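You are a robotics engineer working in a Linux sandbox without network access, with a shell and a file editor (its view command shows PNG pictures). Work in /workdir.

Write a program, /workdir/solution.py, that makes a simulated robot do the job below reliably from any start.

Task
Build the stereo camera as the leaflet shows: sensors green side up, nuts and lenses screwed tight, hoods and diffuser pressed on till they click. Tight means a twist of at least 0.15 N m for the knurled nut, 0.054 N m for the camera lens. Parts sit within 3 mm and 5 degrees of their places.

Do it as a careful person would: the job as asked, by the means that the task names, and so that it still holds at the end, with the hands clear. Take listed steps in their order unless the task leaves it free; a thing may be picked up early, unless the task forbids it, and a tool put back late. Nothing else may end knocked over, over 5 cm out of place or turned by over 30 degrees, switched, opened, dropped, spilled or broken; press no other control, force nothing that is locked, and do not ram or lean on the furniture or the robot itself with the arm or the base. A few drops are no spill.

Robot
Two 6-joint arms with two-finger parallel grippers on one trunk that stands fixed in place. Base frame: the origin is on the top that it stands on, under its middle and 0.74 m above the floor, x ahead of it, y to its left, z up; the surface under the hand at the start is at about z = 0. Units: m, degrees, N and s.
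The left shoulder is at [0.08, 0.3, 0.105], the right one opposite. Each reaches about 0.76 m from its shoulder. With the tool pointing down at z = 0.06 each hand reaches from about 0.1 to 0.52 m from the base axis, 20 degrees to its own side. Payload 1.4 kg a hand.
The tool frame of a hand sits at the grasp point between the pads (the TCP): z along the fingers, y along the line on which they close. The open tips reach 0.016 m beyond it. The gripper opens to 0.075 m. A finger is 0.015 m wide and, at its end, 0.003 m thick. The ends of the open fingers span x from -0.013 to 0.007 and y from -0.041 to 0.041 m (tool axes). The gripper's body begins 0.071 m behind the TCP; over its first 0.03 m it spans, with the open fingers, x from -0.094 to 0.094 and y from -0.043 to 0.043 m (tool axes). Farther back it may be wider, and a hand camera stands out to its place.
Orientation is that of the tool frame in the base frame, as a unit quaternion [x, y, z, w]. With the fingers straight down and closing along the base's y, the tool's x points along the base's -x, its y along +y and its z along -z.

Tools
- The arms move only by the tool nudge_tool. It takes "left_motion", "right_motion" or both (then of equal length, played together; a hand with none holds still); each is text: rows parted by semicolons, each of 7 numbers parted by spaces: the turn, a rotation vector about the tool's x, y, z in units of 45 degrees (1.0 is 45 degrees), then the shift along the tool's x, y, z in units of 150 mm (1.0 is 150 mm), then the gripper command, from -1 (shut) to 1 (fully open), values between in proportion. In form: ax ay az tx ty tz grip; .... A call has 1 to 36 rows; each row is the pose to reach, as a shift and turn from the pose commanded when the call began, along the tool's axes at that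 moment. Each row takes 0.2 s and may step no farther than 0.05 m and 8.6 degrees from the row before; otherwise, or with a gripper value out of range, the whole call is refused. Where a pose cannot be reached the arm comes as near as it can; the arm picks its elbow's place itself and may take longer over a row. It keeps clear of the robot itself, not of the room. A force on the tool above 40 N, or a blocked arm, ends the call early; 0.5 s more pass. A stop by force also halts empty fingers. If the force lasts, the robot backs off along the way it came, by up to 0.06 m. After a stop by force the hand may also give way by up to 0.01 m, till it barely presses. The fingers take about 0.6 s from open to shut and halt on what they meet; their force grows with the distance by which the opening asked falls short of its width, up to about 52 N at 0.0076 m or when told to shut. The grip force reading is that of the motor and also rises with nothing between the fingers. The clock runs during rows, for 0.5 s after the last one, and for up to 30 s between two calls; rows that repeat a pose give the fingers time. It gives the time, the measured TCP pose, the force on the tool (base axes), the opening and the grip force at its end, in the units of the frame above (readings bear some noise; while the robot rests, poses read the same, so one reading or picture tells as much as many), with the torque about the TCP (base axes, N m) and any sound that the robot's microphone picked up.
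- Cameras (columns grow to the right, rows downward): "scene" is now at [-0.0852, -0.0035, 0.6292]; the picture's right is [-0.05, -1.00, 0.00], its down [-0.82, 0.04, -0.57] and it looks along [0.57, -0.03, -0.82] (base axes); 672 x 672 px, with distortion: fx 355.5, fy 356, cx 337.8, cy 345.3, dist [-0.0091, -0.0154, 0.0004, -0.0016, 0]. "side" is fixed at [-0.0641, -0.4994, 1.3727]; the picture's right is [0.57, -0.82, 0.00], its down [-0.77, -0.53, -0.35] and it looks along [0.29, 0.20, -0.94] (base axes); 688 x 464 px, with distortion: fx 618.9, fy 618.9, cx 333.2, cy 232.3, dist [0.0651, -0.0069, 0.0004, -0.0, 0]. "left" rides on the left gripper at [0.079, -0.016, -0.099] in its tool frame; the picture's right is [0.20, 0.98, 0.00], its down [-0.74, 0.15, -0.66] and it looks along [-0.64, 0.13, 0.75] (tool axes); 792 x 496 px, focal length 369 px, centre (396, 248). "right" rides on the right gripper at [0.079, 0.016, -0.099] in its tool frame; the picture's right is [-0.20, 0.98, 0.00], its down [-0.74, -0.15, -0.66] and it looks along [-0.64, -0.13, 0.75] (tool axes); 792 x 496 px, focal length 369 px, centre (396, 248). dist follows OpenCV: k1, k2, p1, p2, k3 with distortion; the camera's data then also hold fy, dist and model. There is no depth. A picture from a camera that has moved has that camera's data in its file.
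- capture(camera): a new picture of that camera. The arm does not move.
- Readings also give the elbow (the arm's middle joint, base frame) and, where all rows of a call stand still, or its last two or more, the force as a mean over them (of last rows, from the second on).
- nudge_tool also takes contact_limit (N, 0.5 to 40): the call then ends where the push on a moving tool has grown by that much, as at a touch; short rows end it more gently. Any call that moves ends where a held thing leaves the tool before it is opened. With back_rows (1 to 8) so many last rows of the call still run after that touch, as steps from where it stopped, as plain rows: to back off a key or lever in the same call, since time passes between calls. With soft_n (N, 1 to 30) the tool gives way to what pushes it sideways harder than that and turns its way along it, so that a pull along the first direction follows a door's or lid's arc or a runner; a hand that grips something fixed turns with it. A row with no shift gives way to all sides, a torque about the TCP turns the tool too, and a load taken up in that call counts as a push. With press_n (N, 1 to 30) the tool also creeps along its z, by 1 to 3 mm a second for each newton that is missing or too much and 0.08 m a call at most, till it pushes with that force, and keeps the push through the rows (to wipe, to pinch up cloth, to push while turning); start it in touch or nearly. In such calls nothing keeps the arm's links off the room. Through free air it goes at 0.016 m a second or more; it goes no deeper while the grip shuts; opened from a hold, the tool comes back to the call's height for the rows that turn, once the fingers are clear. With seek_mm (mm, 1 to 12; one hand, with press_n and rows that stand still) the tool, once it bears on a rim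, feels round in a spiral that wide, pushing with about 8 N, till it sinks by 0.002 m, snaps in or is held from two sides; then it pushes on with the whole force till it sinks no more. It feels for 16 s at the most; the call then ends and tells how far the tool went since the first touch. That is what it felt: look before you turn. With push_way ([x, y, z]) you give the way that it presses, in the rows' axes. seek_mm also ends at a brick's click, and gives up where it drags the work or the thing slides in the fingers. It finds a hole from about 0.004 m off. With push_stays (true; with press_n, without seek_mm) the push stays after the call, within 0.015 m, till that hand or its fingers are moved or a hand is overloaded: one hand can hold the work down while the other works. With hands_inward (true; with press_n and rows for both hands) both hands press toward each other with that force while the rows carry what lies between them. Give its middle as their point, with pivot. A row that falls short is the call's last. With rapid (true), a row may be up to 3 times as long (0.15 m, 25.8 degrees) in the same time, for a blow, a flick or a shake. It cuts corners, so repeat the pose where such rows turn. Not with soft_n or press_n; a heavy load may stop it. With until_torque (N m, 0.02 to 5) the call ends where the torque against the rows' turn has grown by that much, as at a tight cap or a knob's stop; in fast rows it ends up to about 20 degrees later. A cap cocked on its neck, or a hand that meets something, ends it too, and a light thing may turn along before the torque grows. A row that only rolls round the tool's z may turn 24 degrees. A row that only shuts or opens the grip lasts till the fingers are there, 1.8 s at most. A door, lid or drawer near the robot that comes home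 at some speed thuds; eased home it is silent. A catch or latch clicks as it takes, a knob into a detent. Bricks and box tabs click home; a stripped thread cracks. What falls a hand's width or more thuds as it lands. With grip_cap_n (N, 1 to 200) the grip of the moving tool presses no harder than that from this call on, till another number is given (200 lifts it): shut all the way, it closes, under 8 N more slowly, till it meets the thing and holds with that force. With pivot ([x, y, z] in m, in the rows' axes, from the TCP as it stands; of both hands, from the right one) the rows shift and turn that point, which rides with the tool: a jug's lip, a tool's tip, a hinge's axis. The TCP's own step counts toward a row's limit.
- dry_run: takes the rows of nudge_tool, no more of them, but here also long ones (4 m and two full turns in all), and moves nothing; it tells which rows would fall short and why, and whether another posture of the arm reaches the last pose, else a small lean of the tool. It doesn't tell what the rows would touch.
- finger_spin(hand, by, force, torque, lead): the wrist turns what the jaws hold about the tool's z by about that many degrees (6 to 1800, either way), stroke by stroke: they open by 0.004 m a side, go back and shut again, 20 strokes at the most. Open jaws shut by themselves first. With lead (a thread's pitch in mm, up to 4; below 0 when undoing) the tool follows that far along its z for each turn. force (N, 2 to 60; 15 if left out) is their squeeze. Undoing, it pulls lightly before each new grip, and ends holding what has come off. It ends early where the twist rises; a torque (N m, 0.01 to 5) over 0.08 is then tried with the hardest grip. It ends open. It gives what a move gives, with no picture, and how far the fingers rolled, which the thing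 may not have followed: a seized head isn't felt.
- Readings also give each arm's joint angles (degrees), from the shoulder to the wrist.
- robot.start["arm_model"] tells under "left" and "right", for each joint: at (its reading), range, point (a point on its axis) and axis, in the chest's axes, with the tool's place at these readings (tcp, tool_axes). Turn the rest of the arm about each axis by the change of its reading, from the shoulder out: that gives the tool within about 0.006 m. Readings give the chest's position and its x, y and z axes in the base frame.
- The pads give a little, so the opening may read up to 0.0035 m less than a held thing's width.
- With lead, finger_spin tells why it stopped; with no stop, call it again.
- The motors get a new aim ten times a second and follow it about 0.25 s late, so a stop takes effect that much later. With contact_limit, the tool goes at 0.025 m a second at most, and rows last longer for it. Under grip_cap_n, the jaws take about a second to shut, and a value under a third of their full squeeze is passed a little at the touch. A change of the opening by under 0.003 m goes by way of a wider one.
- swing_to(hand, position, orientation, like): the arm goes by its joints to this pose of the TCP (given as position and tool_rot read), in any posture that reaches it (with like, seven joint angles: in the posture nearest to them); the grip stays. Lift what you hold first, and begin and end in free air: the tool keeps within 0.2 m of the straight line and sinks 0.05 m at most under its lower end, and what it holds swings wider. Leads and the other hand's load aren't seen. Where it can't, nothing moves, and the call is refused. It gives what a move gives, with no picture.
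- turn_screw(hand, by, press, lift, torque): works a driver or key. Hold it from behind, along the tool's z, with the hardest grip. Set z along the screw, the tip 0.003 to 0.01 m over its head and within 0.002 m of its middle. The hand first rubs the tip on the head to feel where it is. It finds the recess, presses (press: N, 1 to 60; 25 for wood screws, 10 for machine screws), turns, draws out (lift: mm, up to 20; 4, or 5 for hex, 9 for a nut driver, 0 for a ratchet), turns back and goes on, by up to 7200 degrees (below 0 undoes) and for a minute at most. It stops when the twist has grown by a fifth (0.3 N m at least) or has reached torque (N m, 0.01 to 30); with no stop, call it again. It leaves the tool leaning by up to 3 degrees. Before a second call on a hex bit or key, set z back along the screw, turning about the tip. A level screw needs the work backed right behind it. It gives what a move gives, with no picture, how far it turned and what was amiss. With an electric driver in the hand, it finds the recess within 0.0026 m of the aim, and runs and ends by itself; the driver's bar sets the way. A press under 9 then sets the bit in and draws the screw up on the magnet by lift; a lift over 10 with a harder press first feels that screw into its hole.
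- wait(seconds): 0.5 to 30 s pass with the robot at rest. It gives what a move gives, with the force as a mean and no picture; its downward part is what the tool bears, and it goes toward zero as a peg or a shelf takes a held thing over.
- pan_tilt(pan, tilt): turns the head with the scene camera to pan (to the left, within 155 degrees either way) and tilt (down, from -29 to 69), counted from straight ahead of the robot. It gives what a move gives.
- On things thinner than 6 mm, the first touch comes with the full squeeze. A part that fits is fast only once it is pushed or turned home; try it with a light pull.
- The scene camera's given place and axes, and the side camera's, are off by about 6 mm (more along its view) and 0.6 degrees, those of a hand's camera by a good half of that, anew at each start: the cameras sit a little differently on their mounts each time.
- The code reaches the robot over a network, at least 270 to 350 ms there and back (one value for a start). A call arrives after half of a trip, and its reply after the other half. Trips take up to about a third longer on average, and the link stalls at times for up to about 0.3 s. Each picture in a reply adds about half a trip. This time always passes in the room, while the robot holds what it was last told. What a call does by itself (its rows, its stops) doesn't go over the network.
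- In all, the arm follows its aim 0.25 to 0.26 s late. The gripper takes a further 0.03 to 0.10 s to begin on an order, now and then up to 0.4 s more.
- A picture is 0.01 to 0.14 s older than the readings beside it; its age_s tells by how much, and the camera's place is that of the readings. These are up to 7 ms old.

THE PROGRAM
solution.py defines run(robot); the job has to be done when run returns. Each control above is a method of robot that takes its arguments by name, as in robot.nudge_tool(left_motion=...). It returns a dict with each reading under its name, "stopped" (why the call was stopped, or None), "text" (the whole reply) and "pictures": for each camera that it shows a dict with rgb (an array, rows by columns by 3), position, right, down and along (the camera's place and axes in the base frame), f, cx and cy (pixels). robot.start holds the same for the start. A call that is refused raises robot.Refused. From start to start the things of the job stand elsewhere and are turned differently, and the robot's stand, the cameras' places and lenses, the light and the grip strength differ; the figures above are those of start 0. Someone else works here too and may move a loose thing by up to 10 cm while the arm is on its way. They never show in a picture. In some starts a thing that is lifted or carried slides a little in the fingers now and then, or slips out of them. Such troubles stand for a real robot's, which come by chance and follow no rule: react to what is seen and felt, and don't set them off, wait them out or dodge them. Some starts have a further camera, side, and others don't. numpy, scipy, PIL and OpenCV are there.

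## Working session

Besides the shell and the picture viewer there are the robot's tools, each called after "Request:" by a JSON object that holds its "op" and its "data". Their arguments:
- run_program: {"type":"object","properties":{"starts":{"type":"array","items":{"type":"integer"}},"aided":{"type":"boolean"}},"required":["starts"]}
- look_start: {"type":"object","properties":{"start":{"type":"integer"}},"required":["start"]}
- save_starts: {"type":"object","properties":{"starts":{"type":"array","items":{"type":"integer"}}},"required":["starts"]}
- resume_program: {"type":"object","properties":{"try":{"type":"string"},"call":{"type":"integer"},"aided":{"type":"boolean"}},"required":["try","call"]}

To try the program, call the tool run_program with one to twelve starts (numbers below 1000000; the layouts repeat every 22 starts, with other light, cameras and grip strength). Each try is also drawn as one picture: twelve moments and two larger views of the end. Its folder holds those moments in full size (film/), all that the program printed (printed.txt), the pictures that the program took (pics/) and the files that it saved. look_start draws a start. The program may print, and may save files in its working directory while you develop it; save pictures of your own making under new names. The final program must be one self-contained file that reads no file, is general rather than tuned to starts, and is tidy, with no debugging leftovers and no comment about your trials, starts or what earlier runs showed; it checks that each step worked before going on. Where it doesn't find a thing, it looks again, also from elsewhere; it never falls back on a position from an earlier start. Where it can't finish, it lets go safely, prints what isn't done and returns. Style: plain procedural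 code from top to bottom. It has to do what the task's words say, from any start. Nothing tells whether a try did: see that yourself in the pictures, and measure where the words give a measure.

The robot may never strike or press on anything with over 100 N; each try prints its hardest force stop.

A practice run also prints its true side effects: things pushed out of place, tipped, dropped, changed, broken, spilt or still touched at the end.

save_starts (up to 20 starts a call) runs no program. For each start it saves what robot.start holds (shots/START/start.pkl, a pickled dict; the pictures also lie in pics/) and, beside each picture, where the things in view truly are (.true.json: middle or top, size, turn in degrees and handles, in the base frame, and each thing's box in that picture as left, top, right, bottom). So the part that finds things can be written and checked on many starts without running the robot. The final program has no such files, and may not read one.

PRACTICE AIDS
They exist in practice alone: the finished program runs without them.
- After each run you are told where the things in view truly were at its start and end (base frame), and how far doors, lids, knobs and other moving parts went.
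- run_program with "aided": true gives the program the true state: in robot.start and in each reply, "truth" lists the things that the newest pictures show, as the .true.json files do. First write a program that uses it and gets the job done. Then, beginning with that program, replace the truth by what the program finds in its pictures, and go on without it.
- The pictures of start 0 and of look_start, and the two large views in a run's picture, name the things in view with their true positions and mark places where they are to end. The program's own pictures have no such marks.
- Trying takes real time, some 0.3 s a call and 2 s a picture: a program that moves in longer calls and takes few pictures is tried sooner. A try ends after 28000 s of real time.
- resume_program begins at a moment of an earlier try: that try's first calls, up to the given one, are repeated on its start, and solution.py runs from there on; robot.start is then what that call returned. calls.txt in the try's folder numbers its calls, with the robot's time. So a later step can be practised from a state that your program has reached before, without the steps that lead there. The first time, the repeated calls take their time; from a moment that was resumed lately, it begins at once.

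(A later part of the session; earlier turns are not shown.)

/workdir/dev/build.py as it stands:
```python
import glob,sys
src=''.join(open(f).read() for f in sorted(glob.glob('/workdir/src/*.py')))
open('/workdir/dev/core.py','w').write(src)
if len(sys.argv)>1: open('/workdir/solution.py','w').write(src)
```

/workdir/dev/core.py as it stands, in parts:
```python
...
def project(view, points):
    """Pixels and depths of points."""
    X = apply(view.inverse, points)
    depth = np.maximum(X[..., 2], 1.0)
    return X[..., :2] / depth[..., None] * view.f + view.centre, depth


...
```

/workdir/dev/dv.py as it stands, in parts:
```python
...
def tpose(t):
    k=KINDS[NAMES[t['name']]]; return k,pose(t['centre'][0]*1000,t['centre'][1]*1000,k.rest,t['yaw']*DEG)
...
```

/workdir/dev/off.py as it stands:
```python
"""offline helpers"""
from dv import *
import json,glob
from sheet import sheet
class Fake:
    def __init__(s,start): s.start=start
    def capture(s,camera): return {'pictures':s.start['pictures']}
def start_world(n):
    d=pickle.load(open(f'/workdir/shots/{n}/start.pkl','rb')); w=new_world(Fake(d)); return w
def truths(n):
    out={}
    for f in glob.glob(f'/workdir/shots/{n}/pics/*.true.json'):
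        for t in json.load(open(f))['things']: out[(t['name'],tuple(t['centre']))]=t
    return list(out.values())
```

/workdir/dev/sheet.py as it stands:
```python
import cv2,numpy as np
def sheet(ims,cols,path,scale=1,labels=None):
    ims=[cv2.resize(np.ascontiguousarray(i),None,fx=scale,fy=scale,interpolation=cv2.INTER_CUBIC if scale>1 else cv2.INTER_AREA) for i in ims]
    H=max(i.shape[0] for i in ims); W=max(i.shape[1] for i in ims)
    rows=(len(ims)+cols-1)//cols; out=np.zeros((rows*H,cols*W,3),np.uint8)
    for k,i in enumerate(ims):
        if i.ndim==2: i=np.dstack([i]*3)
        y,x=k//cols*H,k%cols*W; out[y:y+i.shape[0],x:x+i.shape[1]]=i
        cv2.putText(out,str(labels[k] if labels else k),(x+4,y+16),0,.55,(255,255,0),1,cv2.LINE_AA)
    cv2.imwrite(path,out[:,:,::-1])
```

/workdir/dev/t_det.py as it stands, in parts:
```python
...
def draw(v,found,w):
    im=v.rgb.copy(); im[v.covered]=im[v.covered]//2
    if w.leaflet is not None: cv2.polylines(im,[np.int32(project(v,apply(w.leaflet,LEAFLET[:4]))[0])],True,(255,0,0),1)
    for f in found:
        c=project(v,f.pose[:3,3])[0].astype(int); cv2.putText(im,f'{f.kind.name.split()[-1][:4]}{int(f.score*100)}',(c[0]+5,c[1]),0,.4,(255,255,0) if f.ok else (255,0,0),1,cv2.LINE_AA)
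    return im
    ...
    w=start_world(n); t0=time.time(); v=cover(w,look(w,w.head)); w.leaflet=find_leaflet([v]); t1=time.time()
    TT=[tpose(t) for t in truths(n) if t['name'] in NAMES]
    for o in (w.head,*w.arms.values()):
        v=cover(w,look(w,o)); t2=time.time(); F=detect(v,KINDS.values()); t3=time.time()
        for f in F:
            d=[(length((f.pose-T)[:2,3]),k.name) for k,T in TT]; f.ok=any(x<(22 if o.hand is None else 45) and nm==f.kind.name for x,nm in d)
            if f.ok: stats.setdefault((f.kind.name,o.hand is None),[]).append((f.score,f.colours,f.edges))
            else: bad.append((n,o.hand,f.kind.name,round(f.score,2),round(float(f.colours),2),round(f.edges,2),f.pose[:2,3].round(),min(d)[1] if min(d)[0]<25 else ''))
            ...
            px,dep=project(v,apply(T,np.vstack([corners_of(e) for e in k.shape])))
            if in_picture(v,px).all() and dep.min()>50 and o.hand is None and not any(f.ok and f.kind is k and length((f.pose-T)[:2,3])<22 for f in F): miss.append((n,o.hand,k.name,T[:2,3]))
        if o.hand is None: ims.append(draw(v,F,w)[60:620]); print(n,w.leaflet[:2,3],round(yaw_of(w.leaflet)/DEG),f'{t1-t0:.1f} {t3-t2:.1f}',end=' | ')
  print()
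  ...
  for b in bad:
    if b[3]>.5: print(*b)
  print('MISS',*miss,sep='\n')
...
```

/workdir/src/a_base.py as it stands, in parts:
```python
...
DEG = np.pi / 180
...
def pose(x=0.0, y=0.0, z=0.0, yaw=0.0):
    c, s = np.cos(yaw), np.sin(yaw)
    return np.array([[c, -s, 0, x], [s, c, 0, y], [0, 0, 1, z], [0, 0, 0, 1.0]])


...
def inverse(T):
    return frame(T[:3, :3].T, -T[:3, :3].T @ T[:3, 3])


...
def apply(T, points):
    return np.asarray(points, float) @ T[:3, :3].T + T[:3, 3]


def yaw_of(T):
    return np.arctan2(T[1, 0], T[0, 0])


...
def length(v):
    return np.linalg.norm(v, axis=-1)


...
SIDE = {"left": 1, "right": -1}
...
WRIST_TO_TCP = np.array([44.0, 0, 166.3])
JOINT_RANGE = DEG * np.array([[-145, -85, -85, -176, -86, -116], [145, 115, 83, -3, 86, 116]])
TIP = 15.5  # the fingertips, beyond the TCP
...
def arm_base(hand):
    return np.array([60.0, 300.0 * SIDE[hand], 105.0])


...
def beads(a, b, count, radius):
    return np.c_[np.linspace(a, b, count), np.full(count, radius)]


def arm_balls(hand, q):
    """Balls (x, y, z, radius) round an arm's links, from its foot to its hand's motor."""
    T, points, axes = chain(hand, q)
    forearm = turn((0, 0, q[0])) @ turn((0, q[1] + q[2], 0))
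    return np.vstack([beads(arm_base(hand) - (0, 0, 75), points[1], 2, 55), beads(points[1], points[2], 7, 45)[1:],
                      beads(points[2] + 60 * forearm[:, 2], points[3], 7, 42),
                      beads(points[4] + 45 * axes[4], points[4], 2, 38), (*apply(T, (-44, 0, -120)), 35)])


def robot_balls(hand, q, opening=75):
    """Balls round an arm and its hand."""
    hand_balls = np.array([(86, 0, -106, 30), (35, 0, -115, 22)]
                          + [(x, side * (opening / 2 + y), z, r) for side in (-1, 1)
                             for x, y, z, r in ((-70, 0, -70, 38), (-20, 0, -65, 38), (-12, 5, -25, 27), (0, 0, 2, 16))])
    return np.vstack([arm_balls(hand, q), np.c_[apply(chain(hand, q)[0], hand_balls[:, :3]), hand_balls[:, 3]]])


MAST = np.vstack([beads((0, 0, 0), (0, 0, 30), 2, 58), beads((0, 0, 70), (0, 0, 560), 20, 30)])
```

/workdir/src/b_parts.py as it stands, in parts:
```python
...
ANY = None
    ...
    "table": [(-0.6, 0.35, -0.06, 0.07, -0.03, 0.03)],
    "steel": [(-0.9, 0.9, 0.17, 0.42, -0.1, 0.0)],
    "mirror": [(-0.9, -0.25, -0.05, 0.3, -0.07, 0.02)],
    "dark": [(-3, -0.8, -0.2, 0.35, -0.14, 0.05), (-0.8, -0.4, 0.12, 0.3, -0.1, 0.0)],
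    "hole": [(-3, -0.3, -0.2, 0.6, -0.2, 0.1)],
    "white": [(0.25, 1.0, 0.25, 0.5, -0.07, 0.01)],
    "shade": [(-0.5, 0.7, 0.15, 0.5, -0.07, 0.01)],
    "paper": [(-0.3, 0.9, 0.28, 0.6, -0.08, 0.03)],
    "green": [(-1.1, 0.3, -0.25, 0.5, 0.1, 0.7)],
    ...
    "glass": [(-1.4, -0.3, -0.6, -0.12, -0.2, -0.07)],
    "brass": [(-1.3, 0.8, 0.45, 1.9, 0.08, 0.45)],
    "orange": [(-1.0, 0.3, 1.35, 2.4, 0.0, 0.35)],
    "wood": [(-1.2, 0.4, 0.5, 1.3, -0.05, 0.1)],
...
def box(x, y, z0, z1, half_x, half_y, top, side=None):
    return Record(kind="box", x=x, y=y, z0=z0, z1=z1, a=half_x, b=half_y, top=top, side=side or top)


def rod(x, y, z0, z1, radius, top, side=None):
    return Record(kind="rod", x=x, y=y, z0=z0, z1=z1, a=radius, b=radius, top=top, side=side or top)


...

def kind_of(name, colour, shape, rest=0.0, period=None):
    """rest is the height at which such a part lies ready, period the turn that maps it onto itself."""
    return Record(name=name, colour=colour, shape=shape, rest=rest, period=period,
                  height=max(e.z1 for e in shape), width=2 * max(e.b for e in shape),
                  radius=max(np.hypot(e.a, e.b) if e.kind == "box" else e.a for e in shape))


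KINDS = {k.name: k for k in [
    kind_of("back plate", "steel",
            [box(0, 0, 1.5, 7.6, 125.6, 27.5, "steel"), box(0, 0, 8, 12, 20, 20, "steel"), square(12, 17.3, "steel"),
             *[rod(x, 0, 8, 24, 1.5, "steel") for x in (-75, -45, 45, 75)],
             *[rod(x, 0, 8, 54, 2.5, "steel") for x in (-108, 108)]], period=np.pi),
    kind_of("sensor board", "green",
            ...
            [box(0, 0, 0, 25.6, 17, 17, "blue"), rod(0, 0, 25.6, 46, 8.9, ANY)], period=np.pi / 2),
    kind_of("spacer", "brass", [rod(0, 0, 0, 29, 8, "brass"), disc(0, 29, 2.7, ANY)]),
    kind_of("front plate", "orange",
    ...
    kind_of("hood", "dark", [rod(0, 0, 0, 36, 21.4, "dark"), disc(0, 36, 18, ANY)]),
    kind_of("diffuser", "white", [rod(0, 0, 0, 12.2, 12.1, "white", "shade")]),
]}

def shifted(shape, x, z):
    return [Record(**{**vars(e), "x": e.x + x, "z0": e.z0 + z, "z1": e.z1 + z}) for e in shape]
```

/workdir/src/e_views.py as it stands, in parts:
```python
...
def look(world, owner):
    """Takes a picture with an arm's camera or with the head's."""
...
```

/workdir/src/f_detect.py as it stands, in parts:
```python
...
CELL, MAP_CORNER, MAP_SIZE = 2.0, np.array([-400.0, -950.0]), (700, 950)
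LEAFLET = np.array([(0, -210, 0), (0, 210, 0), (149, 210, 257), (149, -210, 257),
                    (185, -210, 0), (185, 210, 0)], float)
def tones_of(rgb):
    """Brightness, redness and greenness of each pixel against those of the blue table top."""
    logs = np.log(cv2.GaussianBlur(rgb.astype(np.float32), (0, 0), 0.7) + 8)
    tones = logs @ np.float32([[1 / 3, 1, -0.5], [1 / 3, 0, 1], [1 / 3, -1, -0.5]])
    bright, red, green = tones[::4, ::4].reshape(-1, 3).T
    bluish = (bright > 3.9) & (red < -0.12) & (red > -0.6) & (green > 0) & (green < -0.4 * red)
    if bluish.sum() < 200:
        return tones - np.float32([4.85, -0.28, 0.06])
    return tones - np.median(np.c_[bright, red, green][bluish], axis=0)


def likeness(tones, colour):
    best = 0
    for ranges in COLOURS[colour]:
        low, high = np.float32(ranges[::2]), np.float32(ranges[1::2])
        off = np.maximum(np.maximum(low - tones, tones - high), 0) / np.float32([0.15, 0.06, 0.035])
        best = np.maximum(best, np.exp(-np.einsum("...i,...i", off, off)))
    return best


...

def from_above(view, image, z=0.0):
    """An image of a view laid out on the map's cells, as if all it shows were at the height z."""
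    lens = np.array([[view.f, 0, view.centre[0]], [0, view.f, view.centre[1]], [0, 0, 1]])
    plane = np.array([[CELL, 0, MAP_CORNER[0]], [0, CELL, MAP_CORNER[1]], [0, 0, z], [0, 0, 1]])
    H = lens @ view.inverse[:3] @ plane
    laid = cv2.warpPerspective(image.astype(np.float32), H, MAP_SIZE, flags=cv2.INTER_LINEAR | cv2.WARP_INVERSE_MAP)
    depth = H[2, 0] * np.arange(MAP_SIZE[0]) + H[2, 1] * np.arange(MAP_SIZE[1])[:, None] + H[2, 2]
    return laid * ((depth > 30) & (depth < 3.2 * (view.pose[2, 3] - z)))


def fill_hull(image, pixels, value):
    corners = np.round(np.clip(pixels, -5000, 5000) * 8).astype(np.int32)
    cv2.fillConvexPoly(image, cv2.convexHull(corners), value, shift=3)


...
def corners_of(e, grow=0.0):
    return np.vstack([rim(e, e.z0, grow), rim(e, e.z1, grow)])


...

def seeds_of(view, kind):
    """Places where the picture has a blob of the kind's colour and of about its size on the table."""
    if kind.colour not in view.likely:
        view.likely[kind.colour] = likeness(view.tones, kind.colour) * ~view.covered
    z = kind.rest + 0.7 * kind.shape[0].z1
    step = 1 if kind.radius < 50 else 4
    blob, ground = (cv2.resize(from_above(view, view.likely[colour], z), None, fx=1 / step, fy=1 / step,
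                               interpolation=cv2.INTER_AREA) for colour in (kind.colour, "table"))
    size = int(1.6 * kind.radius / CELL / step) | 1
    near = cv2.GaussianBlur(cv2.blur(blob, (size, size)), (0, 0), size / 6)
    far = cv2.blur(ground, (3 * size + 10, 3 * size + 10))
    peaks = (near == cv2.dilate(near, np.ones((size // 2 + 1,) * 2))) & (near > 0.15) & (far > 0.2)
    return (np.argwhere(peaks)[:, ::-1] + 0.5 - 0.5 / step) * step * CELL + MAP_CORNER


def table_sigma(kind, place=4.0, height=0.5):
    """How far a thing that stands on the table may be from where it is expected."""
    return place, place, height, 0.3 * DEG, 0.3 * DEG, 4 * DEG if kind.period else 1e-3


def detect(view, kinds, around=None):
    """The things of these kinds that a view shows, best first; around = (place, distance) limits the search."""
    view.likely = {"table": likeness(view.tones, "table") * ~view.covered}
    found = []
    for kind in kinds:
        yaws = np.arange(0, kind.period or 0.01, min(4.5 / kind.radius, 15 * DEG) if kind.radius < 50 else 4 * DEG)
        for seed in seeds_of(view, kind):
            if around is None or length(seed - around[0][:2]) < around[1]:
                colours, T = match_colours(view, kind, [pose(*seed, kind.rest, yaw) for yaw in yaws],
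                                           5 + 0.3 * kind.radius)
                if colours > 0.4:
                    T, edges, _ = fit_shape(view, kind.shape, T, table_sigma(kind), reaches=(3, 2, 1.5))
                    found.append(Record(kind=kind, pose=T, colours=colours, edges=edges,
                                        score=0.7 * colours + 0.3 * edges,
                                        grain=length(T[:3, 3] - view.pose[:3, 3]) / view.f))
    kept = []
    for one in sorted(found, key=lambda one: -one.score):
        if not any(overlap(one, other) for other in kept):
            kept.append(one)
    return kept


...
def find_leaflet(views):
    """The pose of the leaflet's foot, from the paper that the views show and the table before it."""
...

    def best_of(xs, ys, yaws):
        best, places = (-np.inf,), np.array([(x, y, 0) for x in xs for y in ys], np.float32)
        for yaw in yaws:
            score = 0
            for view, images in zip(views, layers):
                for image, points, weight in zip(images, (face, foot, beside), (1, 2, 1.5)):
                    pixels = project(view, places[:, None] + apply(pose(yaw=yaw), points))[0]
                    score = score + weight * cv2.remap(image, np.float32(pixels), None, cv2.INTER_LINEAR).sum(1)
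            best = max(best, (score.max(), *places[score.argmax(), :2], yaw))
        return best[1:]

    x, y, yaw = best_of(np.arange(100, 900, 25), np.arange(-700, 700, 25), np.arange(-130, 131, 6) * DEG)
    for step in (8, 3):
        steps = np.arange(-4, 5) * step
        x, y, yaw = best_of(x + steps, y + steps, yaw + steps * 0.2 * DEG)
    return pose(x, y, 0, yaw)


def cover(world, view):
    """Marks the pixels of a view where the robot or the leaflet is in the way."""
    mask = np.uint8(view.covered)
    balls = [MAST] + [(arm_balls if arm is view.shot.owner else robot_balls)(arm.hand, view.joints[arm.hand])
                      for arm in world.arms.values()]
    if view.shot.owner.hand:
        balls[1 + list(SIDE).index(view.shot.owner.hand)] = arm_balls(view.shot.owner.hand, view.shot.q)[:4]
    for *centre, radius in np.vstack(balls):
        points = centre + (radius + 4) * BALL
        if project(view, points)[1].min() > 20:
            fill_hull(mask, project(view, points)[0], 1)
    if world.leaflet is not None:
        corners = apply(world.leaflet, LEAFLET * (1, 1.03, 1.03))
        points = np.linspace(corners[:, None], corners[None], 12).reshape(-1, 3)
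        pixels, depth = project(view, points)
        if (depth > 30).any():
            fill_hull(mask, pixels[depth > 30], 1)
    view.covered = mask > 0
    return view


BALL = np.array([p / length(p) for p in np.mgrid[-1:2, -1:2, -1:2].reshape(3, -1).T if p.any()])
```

View /workdir/view/a.png

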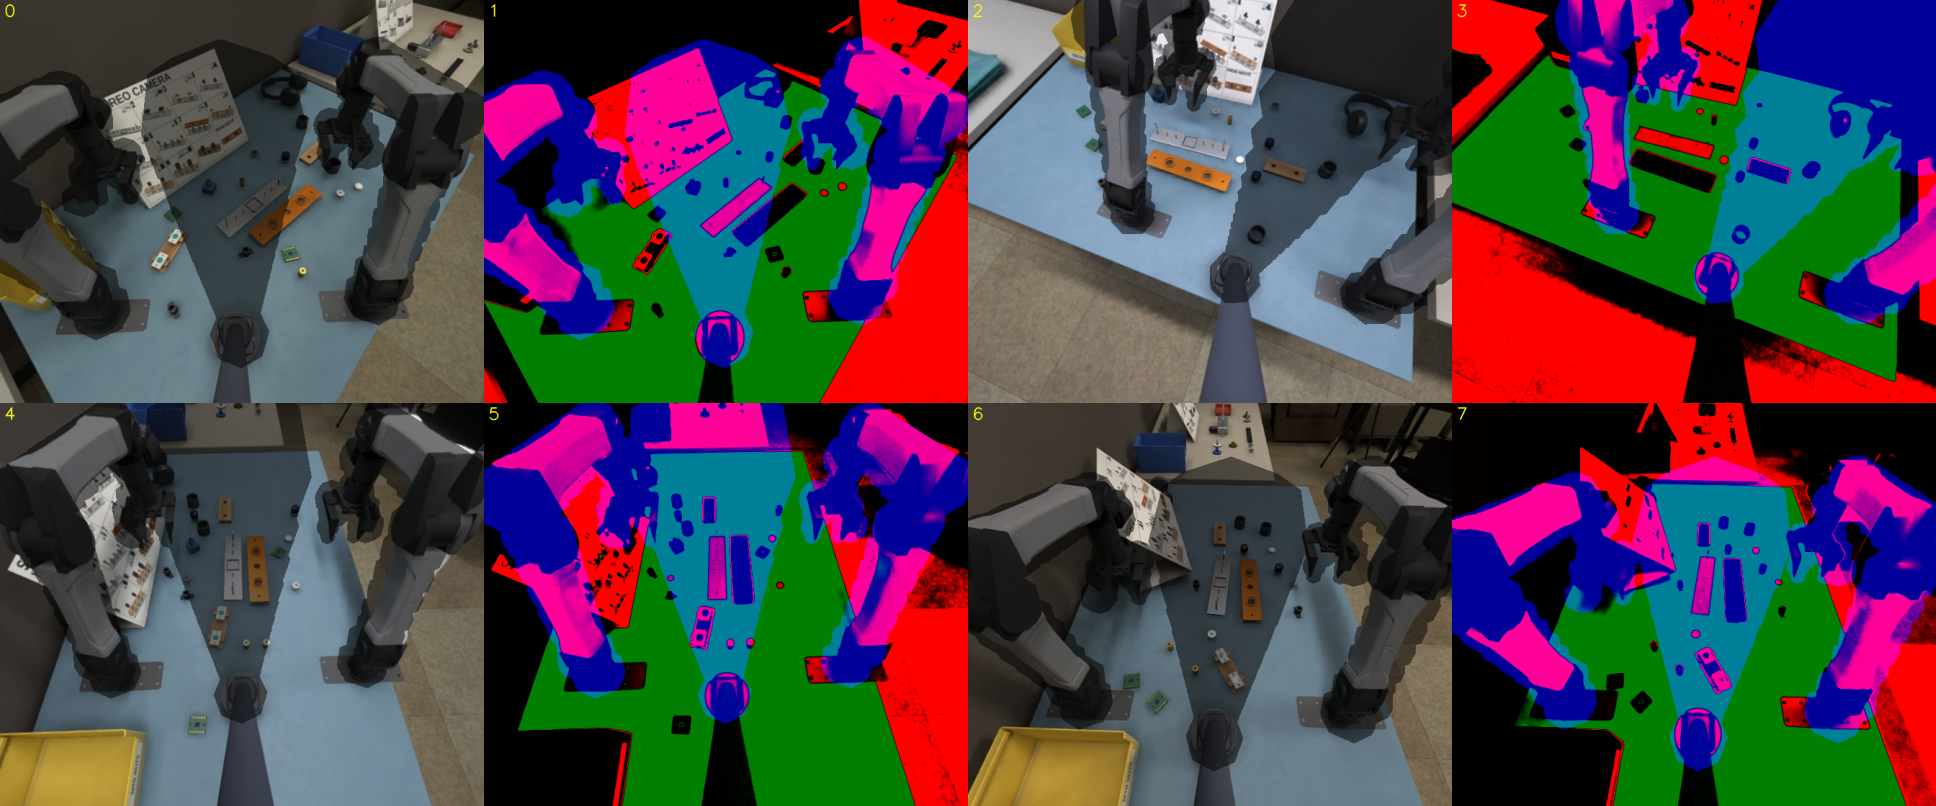

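```bash
cd /workdir/dev; python - <<'E'
from off import *
ims=[]
for n,c in ((8,'side'),(14,'side'),(2,'side'),(1,'scene'),(10,'scene'),(4,'side')):
    w=start_world(n); w.robot.start['pictures']['scene']=w.robot.start['pictures'][c]; v=look(w,w.head); im=v.rgb.copy()
    for x,col in ((-100,(255,0,0)),(-150,(0,255,0)),(-200,(255,255,0))):
        cv2.polylines(im,[np.int32(project(v,np.linspace((0,0,40),(x,0,600),20))[0][:13 if c=='scene' else 20])],False,col,1)
    for h in SIDE: cv2.polylines(im,[np.int32(project(v,arm_base(h)*(1,1,0)+[(-36,-100,15),(36,-100,15),(36,100,15),(-36,100,15)])[0])],True,(255,0,255),1)
    ims.append(im[-464:])
sheet(ims,3,'/workdir/view/a.png',.9)
E
```

```text
(no output)
```

View /workdir/view/a.png

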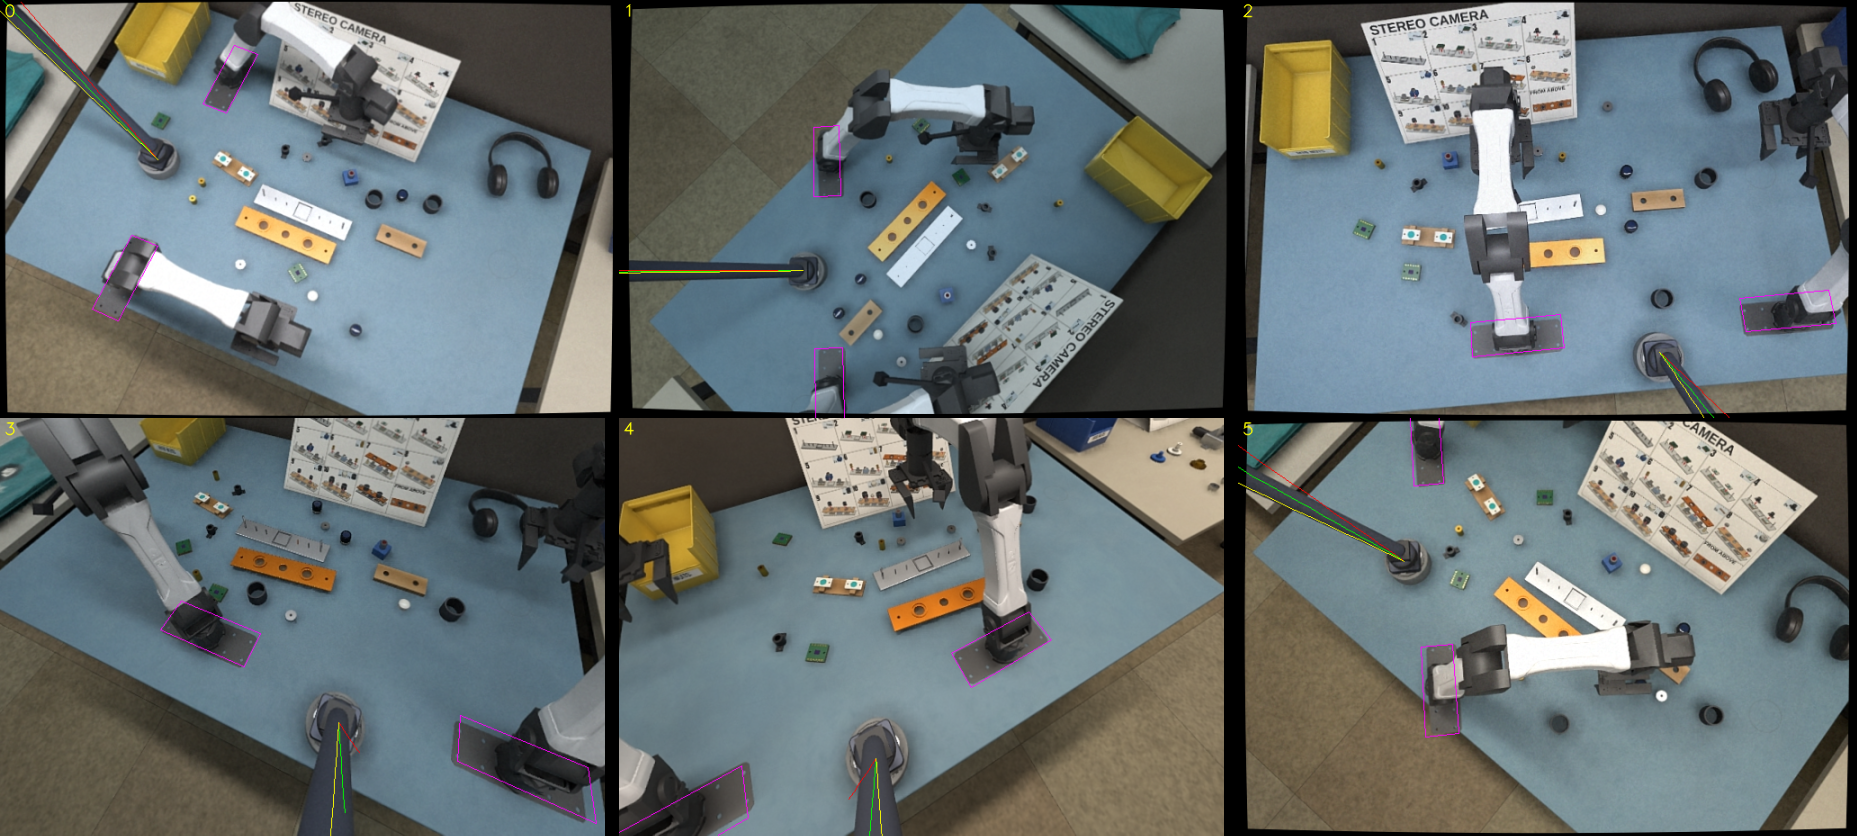

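```bash
cd /workdir; python - <<'E'
import re
s=open('src/a_base.py').read()
s=s.replace("MAST = np.vstack([beads((0, 0, 0), (0, 0, 30), 2, 58), beads((0, 0, 70), (0, 0, 560), 20, 30)])","MAST = np.vstack([(0, 0, 10, 56), (0, 0, 45, 45), beads((-10, 0, 75), (-150, 0, 540), 20, 27)])")
s=s.replace("beads(arm_base(hand) - (0, 0, 75), points[1], 2, 55)","beads(arm_base(hand) - (0, 0, 70), points[1], 2, 48)")
open('src/a_base.py','w').write(s)
s=open('src/b_parts.py').read()
s=s.replace('"paper": [(-0.3, 0.9, 0.28, 0.6, -0.08, 0.03)]','"paper": [(0.1, 0.9, 0.28, 0.45, -0.07, 0.0)]')
s=s.replace("def shifted","""ARM_FEET = [box(60, y, 0, 20, 37, 101, ANY) for y in (-300, 300)]


def shifted""")
open('src/b_parts.py','w').write(s)
s=open('src/f_detect.py').read()
a=s.index('def cover('); b=s.index('BALL = ')
s=s[:a]+'''def fill_solid(view, mask, corners):
    """Marks where a convex solid shows, as far as it lies before the camera."""
    pixels, depth = project(view, corners)
    if depth.min() <= 25 < depth.max():
        pixels, depth = project(view, np.linspace(corners[:, None], corners[None], 12).reshape(-1, 3))
    if depth.max() > 25:
        fill_hull(mask, pixels[depth > 25], 1)


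def cover(world, view):
    """Marks the pixels of a view where the robot or the leaflet is in the way."""
    mask = np.uint8(view.covered)
    balls = [robot_balls(hand, q)[:8 if hand == view.shot.owner.hand else None] for hand, q in view.joints.items()]
    solids = [ball[:3] + (ball[3] + 4) * BALL for ball in np.vstack([MAST, *balls])]
    solids += [corners_of(foot, 5) for foot in ARM_FEET]
    if world.leaflet is not None:
        solids.append(apply(world.leaflet, LEAFLET * (1, 1.03, 1.03)))
    for corners in solids:
        fill_solid(view, mask, corners)
    view.covered = mask > 0
    return view


'''+s[b:]
a=s.index('def from_above'); b=s.index('def fill_hull')
s=s[:a]+'''def from_above(view, image, z=0.0, step=1):
    """An image of a view laid out on the map (every step-th cell), as if all it shows were at the height z."""
    lens = np.array([[view.f, 0, view.centre[0]], [0, view.f, view.centre[1]], [0, 0, 1]])
    plane = np.array([[CELL * step, 0, MAP_CORNER[0]], [0, CELL * step, MAP_CORNER[1]], [0, 0, z], [0, 0, 1]])
    H = lens @ view.inverse[:3] @ plane
    columns, rows = MAP_SIZE[0] // step, MAP_SIZE[1] // step
    laid = cv2.warpPerspective(np.float32(image), H, (columns, rows), flags=cv2.INTER_LINEAR | cv2.WARP_INVERSE_MAP)
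    depth = np.float32(H[2, 0] * np.arange(columns)) + np.float32(H[2, 1] * np.arange(rows)[:, None] + H[2, 2])
    return laid * ((depth > 30) & (depth < 3.2 * (view.pose[2, 3] - z)))


'''+s[b:]
a=s.index('def seeds_of'); b=s.index('def table_sigma')
s=s[:a]+'''def seeds_of(view, kind):
    """Places within reach where the picture has a blob of the kind's colour and size, with table round it."""
    for colour in {kind.colour, "table"} - set(view.likely):
        view.likely[colour] = likeness(view.tones, colour) * ~view.covered
    step = 2 if kind.radius < 50 else 5
    blob, ground = (from_above(view, view.likely[colour], kind.rest + 0.7 * kind.shape[0].z1, step)
                    for colour in (kind.colour, "table"))
    size = int(1.6 * kind.radius / CELL / step) | 1
    near = cv2.GaussianBlur(cv2.blur(blob, (size, size)), (0, 0), size / 6)
    wide = 2 * size + 9
    peaks = ((near == cv2.dilate(near, np.ones((size // 2 | 1,) * 2))) & (near > 0.15)
             & (cv2.blur(ground, (wide, wide)) > 0.25) & (near > 1.5 * cv2.blur(blob, (wide, wide))))
    seeds = np.argwhere(peaks)[:, ::-1] * step * CELL + MAP_CORNER
    return [seed for seed in seeds if min(length(seed - arm_base(hand)[:2]) for hand in SIDE) < 830]


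'''+s[b:]
s=s.replace('''    view.likely = {"table": likeness(view.tones, "table") * ~view.covered}
    found = []''','''    found, view.likely = [], {}''')
s=s.replace('''        off = np.maximum(np.maximum(low - tones, tones - high), 0) / np.float32([0.15, 0.06, 0.035])
        best = np.maximum(best, np.exp(-np.einsum("...i,...i", off, off)))''','''        off = [(channel - np.clip(channel, a, b)) / np.float32(soft)
               for channel, a, b, soft in zip(cv2.split(tones), low, high, (0.15, 0.06, 0.035))]
        best = np.maximum(best, cv2.exp(-np.minimum(off[0] ** 2 + off[1] ** 2 + off[2] ** 2, 20)))''')
s=s.replace("return tones - np.median(np.c_[bright, red, green][bluish], axis=0)","return tones - np.median(np.c_[bright, red, green][bluish], axis=0).astype(np.float32)")
open('src/f_detect.py','w').write(s)
s=open('dev/t_det.py').read()
s=s.replace("    TT=[tpose(t) for t in truths(n) if t['name'] in NAMES]\n","    TT=[tpose(t) for t in truths(n) if t['name'] in NAMES]; cnt=[k.name for k,T in TT]\n")
s=s.replace("            if f.ok: stats","            if not f.ok and min(d)[0]>45 and f.score>.6 and cnt.count(f.kind.name)<{'hood':2,'diffuser':1}.get(f.kind.name,0): f.ok=True\n            if f.ok: stats")
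s=s.replace("(22 if o.hand is None else 45)","45").replace("[:2,3])<22","[:2,3])<45").replace("if b[3]>.5: print(*b)","if b[3]>.56: print(*b,end=' | ')").replace(",f'{t1-t0:.1f} {t3-t2:.1f}',end",",end").replace("sep='\\n'","sep=' '")
open('dev/t_det.py','w').write(s)
E
python dev/build.py; cd dev; time python t_det.py
```

```text
0 [496.  92.] 43 | 1 [536. 142.] 0 | 2 [669. 130.] 95 | 3 [563. 258.] 0 | 4 [581.  -3.] 47 | 5 [580.  -5.] 46 | 6 [642. -64.] 46 | 7 [ 542. -228.] -2 | 8 [425. 450.] -72 | 9 [668. 145.] 108 | 10 [ 558. -264.] -5 | 11 [680. 105.] 92 | 12 [516.  70.] 46 | 13 [555. 153.] 1 | 14 [ 459. -108.] -47 | 15 [558. 213.] 1 | 16 [505. 267.] 5 | 17 [592. -17.] 49 | 18 [572.  78.] 1 | 19 [511.  89.] 44 | 20 [ 558. -211.] 0 | 21 [545. 217.] -4 | 22 [517.  78.] 43 | 23 [572. 141.] 0 | 24 [681. 117.] 96 | 25 [561. 253.] 0 | 26 [583.  -5.] 47 | 27 [578.  -6.] 46 | 28 [647. -67.] 46 | 29 [ 545. -225.] -1 | 30 [398. 270.] 89 | 31 [661. 139.] 108 | 32 [ 564. -264.] -3 | 33 [625. 103.] 91 | 34 [538.  78.] 45 | 35 [578. 167.] 1 | 36 [ 448. -130.] -48 | 37 [542. 220.] 1 | 38 [489. 261.] 5 | 39 [614. -25.] 49 | 
('back plate', False) 7 [0.41 0.43 0.46] [0.47 0.47 0.51] [0.27 0.29 0.36]
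('back plate', True) 40 [0.78 0.84 0.88] [0.76 0.86 0.9 ] [0.7  0.74 0.86]
('diffuser', False) 13 [0.7  0.74 0.93] [0.59 0.7  0.93] [0.68 0.82 0.94]
('diffuser', True) 35 [0.82 0.86 0.9 ] [0.78 0.85 0.9 ] [0.76 0.86 0.9 ]
('front plate', False) 2 [0.45 0.45 0.46] [0.49 0.5  0.5 ] [0.33 0.34 0.35]
('front plate', True) 39 [0.73 0.79 0.83] [0.66 0.75 0.8 ] [0.76 0.86 0.92]
('hood', False) 28 [0.51 0.63 0.82] [0.43 0.59 0.83] [0.38 0.56 0.89]
('hood', True) 71 [0.59 0.72 0.83] [0.44 0.63 0.87] [0.62 0.65 0.72]
('lens', False) 15 [0.58 0.64 0.73] [0.45 0.68 0.76] [0.5  0.52 0.7 ]
('lens', True) 64 [0.58 0.72 0.77] [0.49 0.69 0.79] [0.61 0.68 0.74]
('lens holder', False) 29 [0.58 0.63 0.89] [0.47 0.61 0.91] [0.49 0.64 0.87]
('lens holder', True) 64 [0.58 0.72 0.78] [0.62 0.76 0.82] [0.49 0.62 0.69]
('light filter', False) 16 [0.45 0.49 0.69] [0.48 0.5  0.7 ] [0.34 0.4  0.63]
('light filter', True) 64 [0.48 0.6  0.74] [0.43 0.54 0.64] [0.56 0.71 0.95]
('nut', False) 35 [0.39 0.5  0.85] [0.4  0.52 0.84] [0.1  0.39 0.9 ]
('nut', True) 66 [0.75 0.82 0.95] [0.73 0.82 0.95] [0.55 0.81 0.94]
('projector', False) 24 [0.52 0.53 0.66] [0.44 0.46 0.59] [0.45 0.58 0.78]
('projector', True) 34 [0.62 0.69 0.85] [0.51 0.59 0.85] [0.76 0.77 0.86]
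('sensor board', False) 22 [0.58 0.59 0.71] [0.46 0.48 0.71] [0.52 0.68 0.8 ]
('sensor board', True) 65 [0.58 0.7  0.87] [0.4  0.63 0.89] [0.63 0.76 0.89]
('spacer', False) 49 [0.33 0.37 0.65] [0.4  0.43 0.55] [0.   0.21 0.77]
('spacer', True) 70 [0.33 0.62 0.72] [0.45 0.57 0.66] [0.   0.71 0.87]
2 left diffuser 0.57 0.52 0.67 [555. 525.]  | 4 None lens holder 0.62 0.54 0.81 [ 517. -350.] lens | 4 None lens holder 0.59 0.64 0.46 [ 321. -398.] hood | 5 right lens holder 0.66 0.71 0.55 [ 729. -310.] lens | 6 None lens holder 0.63 0.62 0.64 [ 698. -288.] hood | 8 left diffuser 0.61 0.48 0.92 [341. 158.] nut | 9 None diffuser 0.86 0.82 0.95 [265.  17.] nut | 9 right lens holder 0.57 0.61 0.48 [623. -79.] lens | 13 None lens holder 0.59 0.63 0.48 [ 702. -304.]  | 14 right diffuser 0.63 0.47 1.0 [ 241. -236.] nut | 16 None diffuser 0.88 0.85 0.95 [ 97. 115.] nut | 16 left lens holder 0.65 0.69 0.56 [413. 233.]  | 16 left spacer 0.61 0.65 0.51 [514. 551.]  | 18 None diffuser 0.88 0.87 0.91 [125. -61.] nut | 19 None lens holder 0.57 0.5 0.74 [ 712. -311.]  | 19 left diffuser 0.68 0.62 0.81 [507.   8.]  | 19 right lens holder 0.57 0.53 0.67 [ 570. -408.] lens | 20 right hood 0.58 0.68 0.34 [ 442. -385.]  | 23 None diffuser 0.83 0.77 0.95 [180. 158.] nut | 25 right lens holder 0.57 0.57 0.56 [ 570. -236.]  | 26 None lens holder 0.6 0.56 0.69 [ 514. -348.] lens | 27 right lens holder 0.73 0.76 0.68 [ 711. -313.]  | 30 None lens holder 0.7 0.74 0.6 [ 637. -204.] lens | 31 None diffuser 0.88 0.86 0.9 [255.  11.] nut | 38 None diffuser 0.87 0.85 0.91 [ 88. 113.] nut | 38 left lens holder 0.65 0.7 0.53 [375. 564.]  | MISS (8, None, 'spacer', array([129., -13.])) (8, None, 'spacer', array([129., -64.])) (8, None, 'front plate', array([380., -55.])) (9, None, 'nut', array([256.,  12.]))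 (16, None, 'nut', array([ 94., 111.])) (18, None, 'nut', array([117., -66.])) (19, None, 'sensor board', array([ 183., -249.])) (23, None, 'nut', array([161., 153.])) (30, None, 'lens', array([ 625., -205.])) (31, None, 'nut', array([256.,  12.])) (38, None, 'nut', array([ 94., 111.]))
real	2m49.021s
user	2m49.011s
sys	0m1.631s
```

View /workdir/view/a.png

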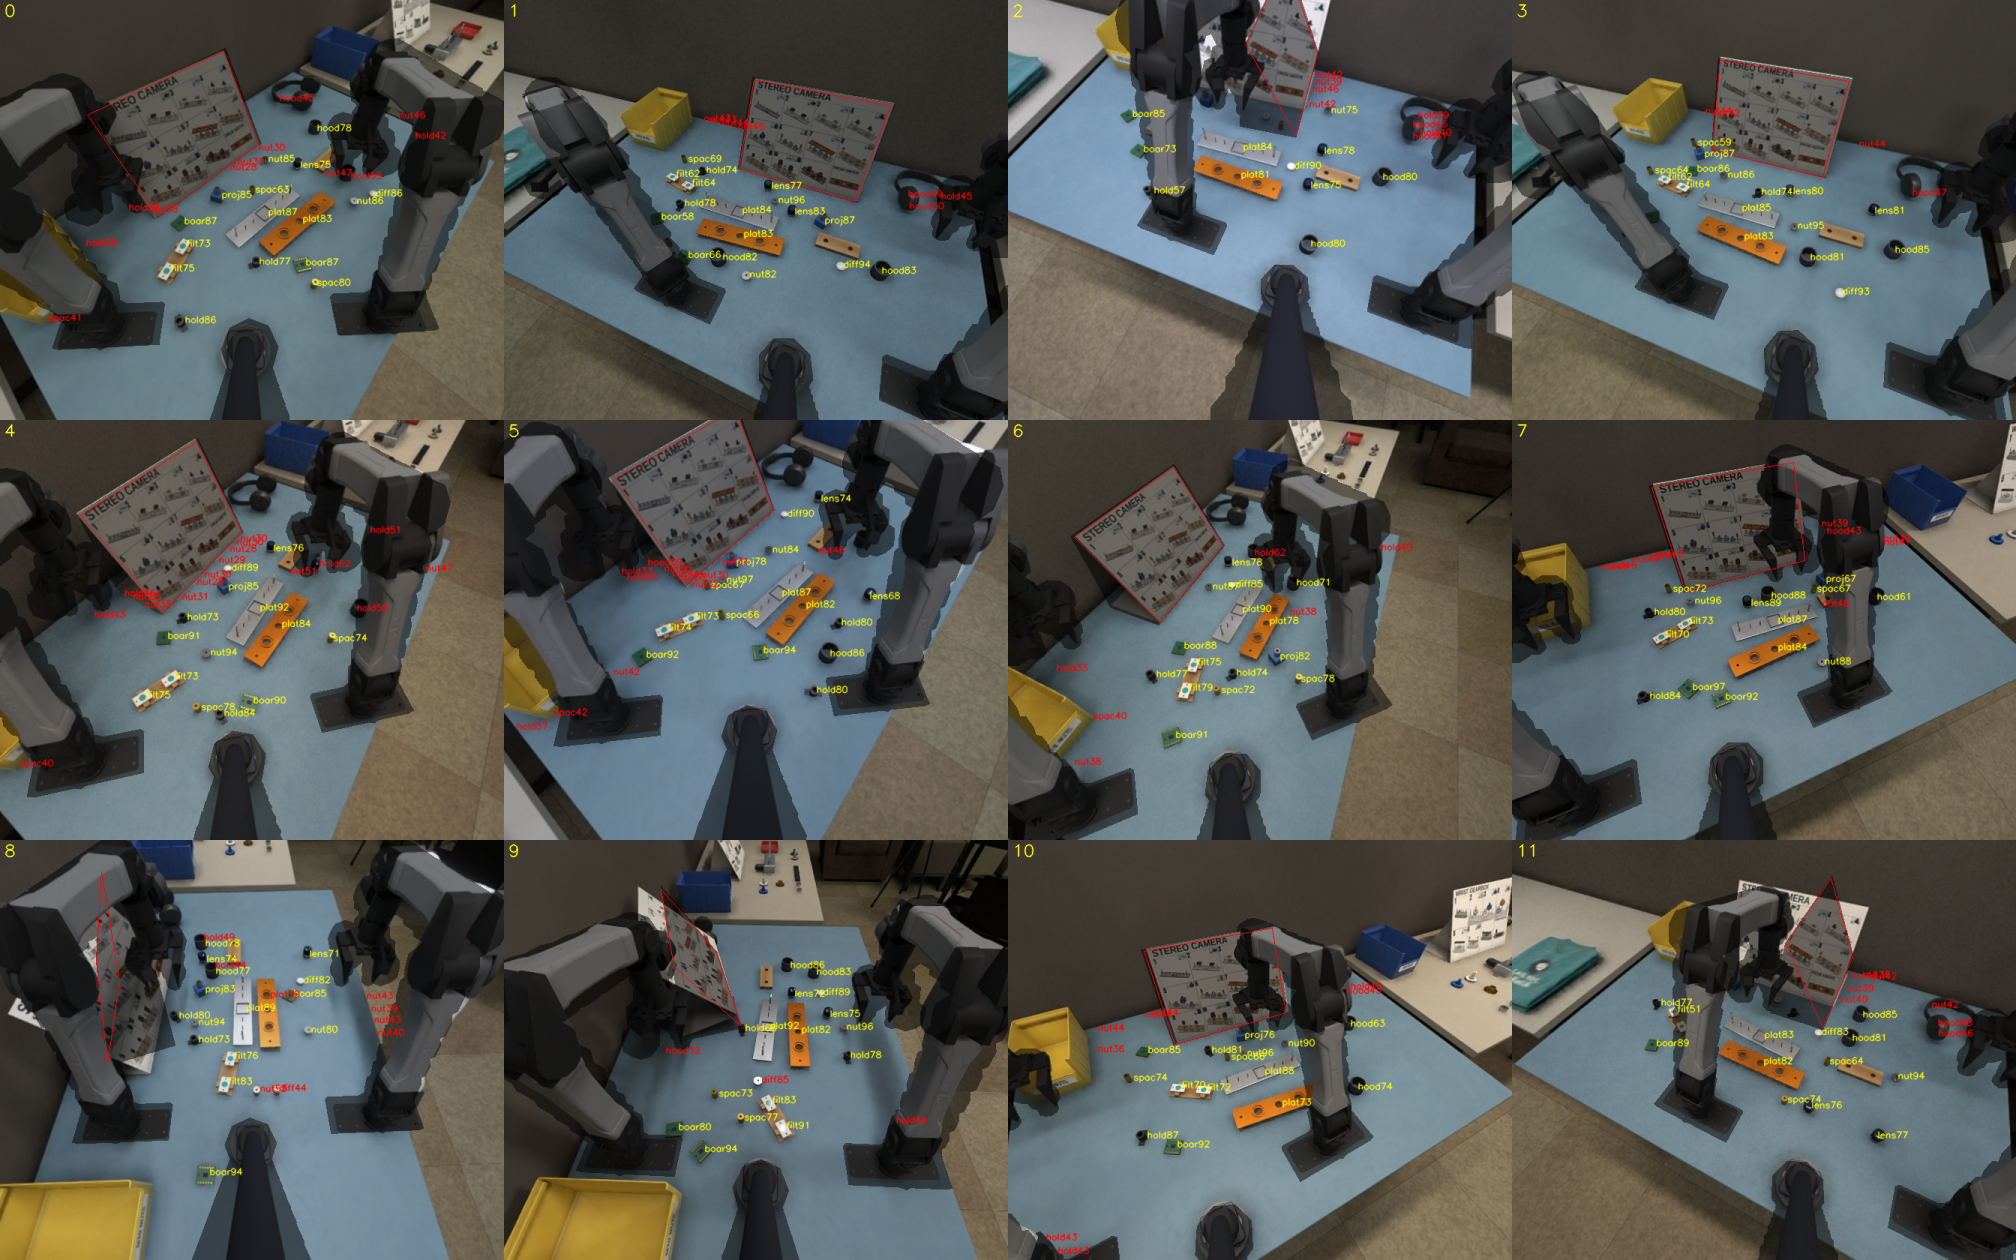

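```bash
cd /workdir; python - <<'E'
s=open('src/b_parts.py').read()
s=s.replace('"steel": [(-0.9, 0.9, 0.17','"steel": [(-0.9, 1.3, 0.17').replace('"white": [(0.25, 1.0,','"crown": [(0.3, 1.3, 0.25, 0.5, -0.07, 0.01)],\n    "white": [(0.25, 1.3,')
s=s.replace('"brass": [(-1.3, 0.8, 0.45, 1.9, 0.08, 0.45)],','"brass": [(-1.3, 0.8, 0.45, 1.9, 0.08, 0.45)],\n    "gleam": [(-1.3, 0.8, 0.45, 1.9, 0.08, 0.45), (0.3, 1.3, 0.2, 0.9, -0.07, 0.2)],')
s=s.replace('rod(0, 0, 0, 29, 8, "brass")','rod(0, 0, 0, 29, 8, "gleam", "brass")')
s=s.replace('[rod(0, 0, 0, 12.2, 12.1, "white", "shade")]','[rod(0, 0, 0, 12.2, 12.1, "white", "shade")]')
s=s.replace('"crown": [(0.3, 1.3, 0.25, 0.5, -0.07, 0.01)],\n    ','')
s=s.replace('"hole": [(-3, -0.3,','"hole": [(-3, 0.1,')
s=s.replace('''def kind_of(name, colour, shape, rest=0.0, period=None):
    """rest is the height at which such a part lies ready, period the turn that maps it onto itself."""
    return Record(name=name, colour=colour, shape=shape, rest=rest, period=period,''','''def kind_of(name, colour, shape, rest=0.0, period=None):
    """rest is the height at which such a part lies ready, period the turn that maps it onto itself."""
    return Record(name=name, colour=colour, shape=shape, rest=rest, period=period,''')
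s=s.replace("ARM_FEET =",'''
def step_of(name, places, home, entry, tip, holds, fix=None):
    """places: along the back plate; home, entry: the height of the part's underside when it is home
    and when it first meets the work; tip: the fingertips' height on the part; holds: (yaw, width)."""
    return Record(kind=KINDS[name], places=places, home=home, entry=entry, tip=tip, holds=holds, fix=fix)


STEPS = [
    step_of("sensor board", (-60, 60), 8, 24, 1.5, [(0, 36), (90, 40)]),
    step_of("light filter", (-60, 60), 16, 24, 0.8, [(0, 24), (90, 40)]),
    step_of("lens holder", (-60, 60), 20, 24, 10, [(0, 21), (45, 21), (90, 21), (135, 21)]),
    step_of("projector", (0,), 8, 12, 12, [(0, 34)]),
    step_of("spacer", (-108, 108), 8, 54, 12, [(0, 16)]),
    step_of("front plate", (0,), 37, 54, -3, [(0, 55.6)]),
    step_of("nut", (-108, 108), 42, 54, 6, [(0, 24)], "screw"),
    step_of("lens", (-60, 60), 37.7, 44, 17, [(0, 28)], "screw"),
    step_of("hood", (-60, 60), 42, 71, 14, [(0, 42.8)], "click"),
    step_of("diffuser", (0,), 46, 54, 3, [(0, 24.2)], "click"),
]
TIGHT = {"nut": 0.26, "lens": 0.15}  # N m as read at the wrist, with room for the joint's friction
ARM_FEET =''')
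open('src/b_parts.py','w').write(s)

s=open('src/f_detect.py').read()
s=s.replace("size = int(1.6 * kind.radius / CELL / step) | 1","size = int(1.9 * kind.radius / CELL / step) | 1").replace("(near > 0.15)","(near > 0.12)")
a=s.index("    def best_of(xs"); b=s.index("    x, y, yaw = best_of(np.arange(100")
s=s[:a]+'''    def best_of(xs, ys, yaws):
        best, places = (-np.inf,), np.array([(x, y, 0) for x in xs for y in ys], np.float32)
        for yaw in yaws:
            score, turned = 0, pose(yaw=yaw)
            for view, images in zip(views, layers):
                to_eye = view.pose[:3, 3] - places - apply(turned, face.mean(0))
                facing = to_eye @ apply(turned, (-0.866, 0, 0.5)) / length(to_eye)
                for image, points, weight in zip(images, (face, foot, beside), (1, 2, 1.5)):
                    pixels = np.float32(project(view, places[:, None] + apply(turned, points))[0])
                    score = score + weight * np.maximum(facing, 0) * cv2.remap(image, pixels, None, cv2.INTER_LINEAR).sum(1)
            best = max(best, (score.max(), *places[score.argmax(), :2], yaw))
        return best[1:]

'''+s[b:]
open('src/f_detect.py','w').write(s)
s=open('src/a_base.py').read()
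s=s.replace("[[-145, -85, -85, -176, -86, -116]","[[-145, -85, -64, -176, -86, -116]")
open('src/a_base.py','w').write(s)
E
python dev/build.py; cd dev; cat > t_leaf.py <<'E'
from off import *
from t_det import draw
ims=[]
for n in range(40):
    w=start_world(n); v=cover(w,look(w,w.head)); w.leaflet=find_leaflet([v]); ims.append(draw(v,[],w)[60:500]); print(n,w.leaflet[:2,3],round(yaw_of(w.leaflet)/DEG),end=' | ')
sheet([ims[i] for i in (2,8,9,11,14,24,30,31,33,36,13,16)],4,'/workdir/view/a.png',.7)
E
python t_leaf.py
```

```text
0 [494.  92.] 43 | 1 [536. 141.] 0 | 2 [566. 322.] 3 | 3 [563. 255.] 1 | 4 [581.  -3.] 46 | 5 [578.  -3.] 45 | 6 [642. -64.] 46 | 7 [ 545. -228.] -2 | 8 [397. 263.] 89 | 9 [669. 147.] 106 | 10 [ 558. -264.] -5 | 11 [575. 311.] 0 | 12 [516.  72.] 45 | 13 [555. 153.] 2 | 14 [ 458. -108.] -47 | 15 [558. 213.] 1 | 16 [505. 267.] 5 | 17 [589. -14.] 48 | 18 [572.  78.] 1 | 19 [511.  89.] 44 | 20 [ 555. -208.] -1 | 21 [545. 217.] -4 | 22 [517.  78.] 43 | 23 [572. 138.] 2 | 24 [547. 309.] 4 | 25 [561. 250.] 1 | 26 [581.  -3.] 46 | 27 [569.   3.] 44 | 28 [644. -64.] 45 | 29 [ 545. -222.] -2 | 30 [398. 270.] 89 | 31 [663. 141.] 106 | 32 [ 564. -264.] -3 | 33 [562. 311.] 0 | 34 [536.  77.] 45 | 35 [578. 167.] 1 | 36 [ 448. -130.] -48 | 37 [542. 220.] 1 | 38 [489. 261.] 5 | 39 [611. -22.] 48 | 
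```

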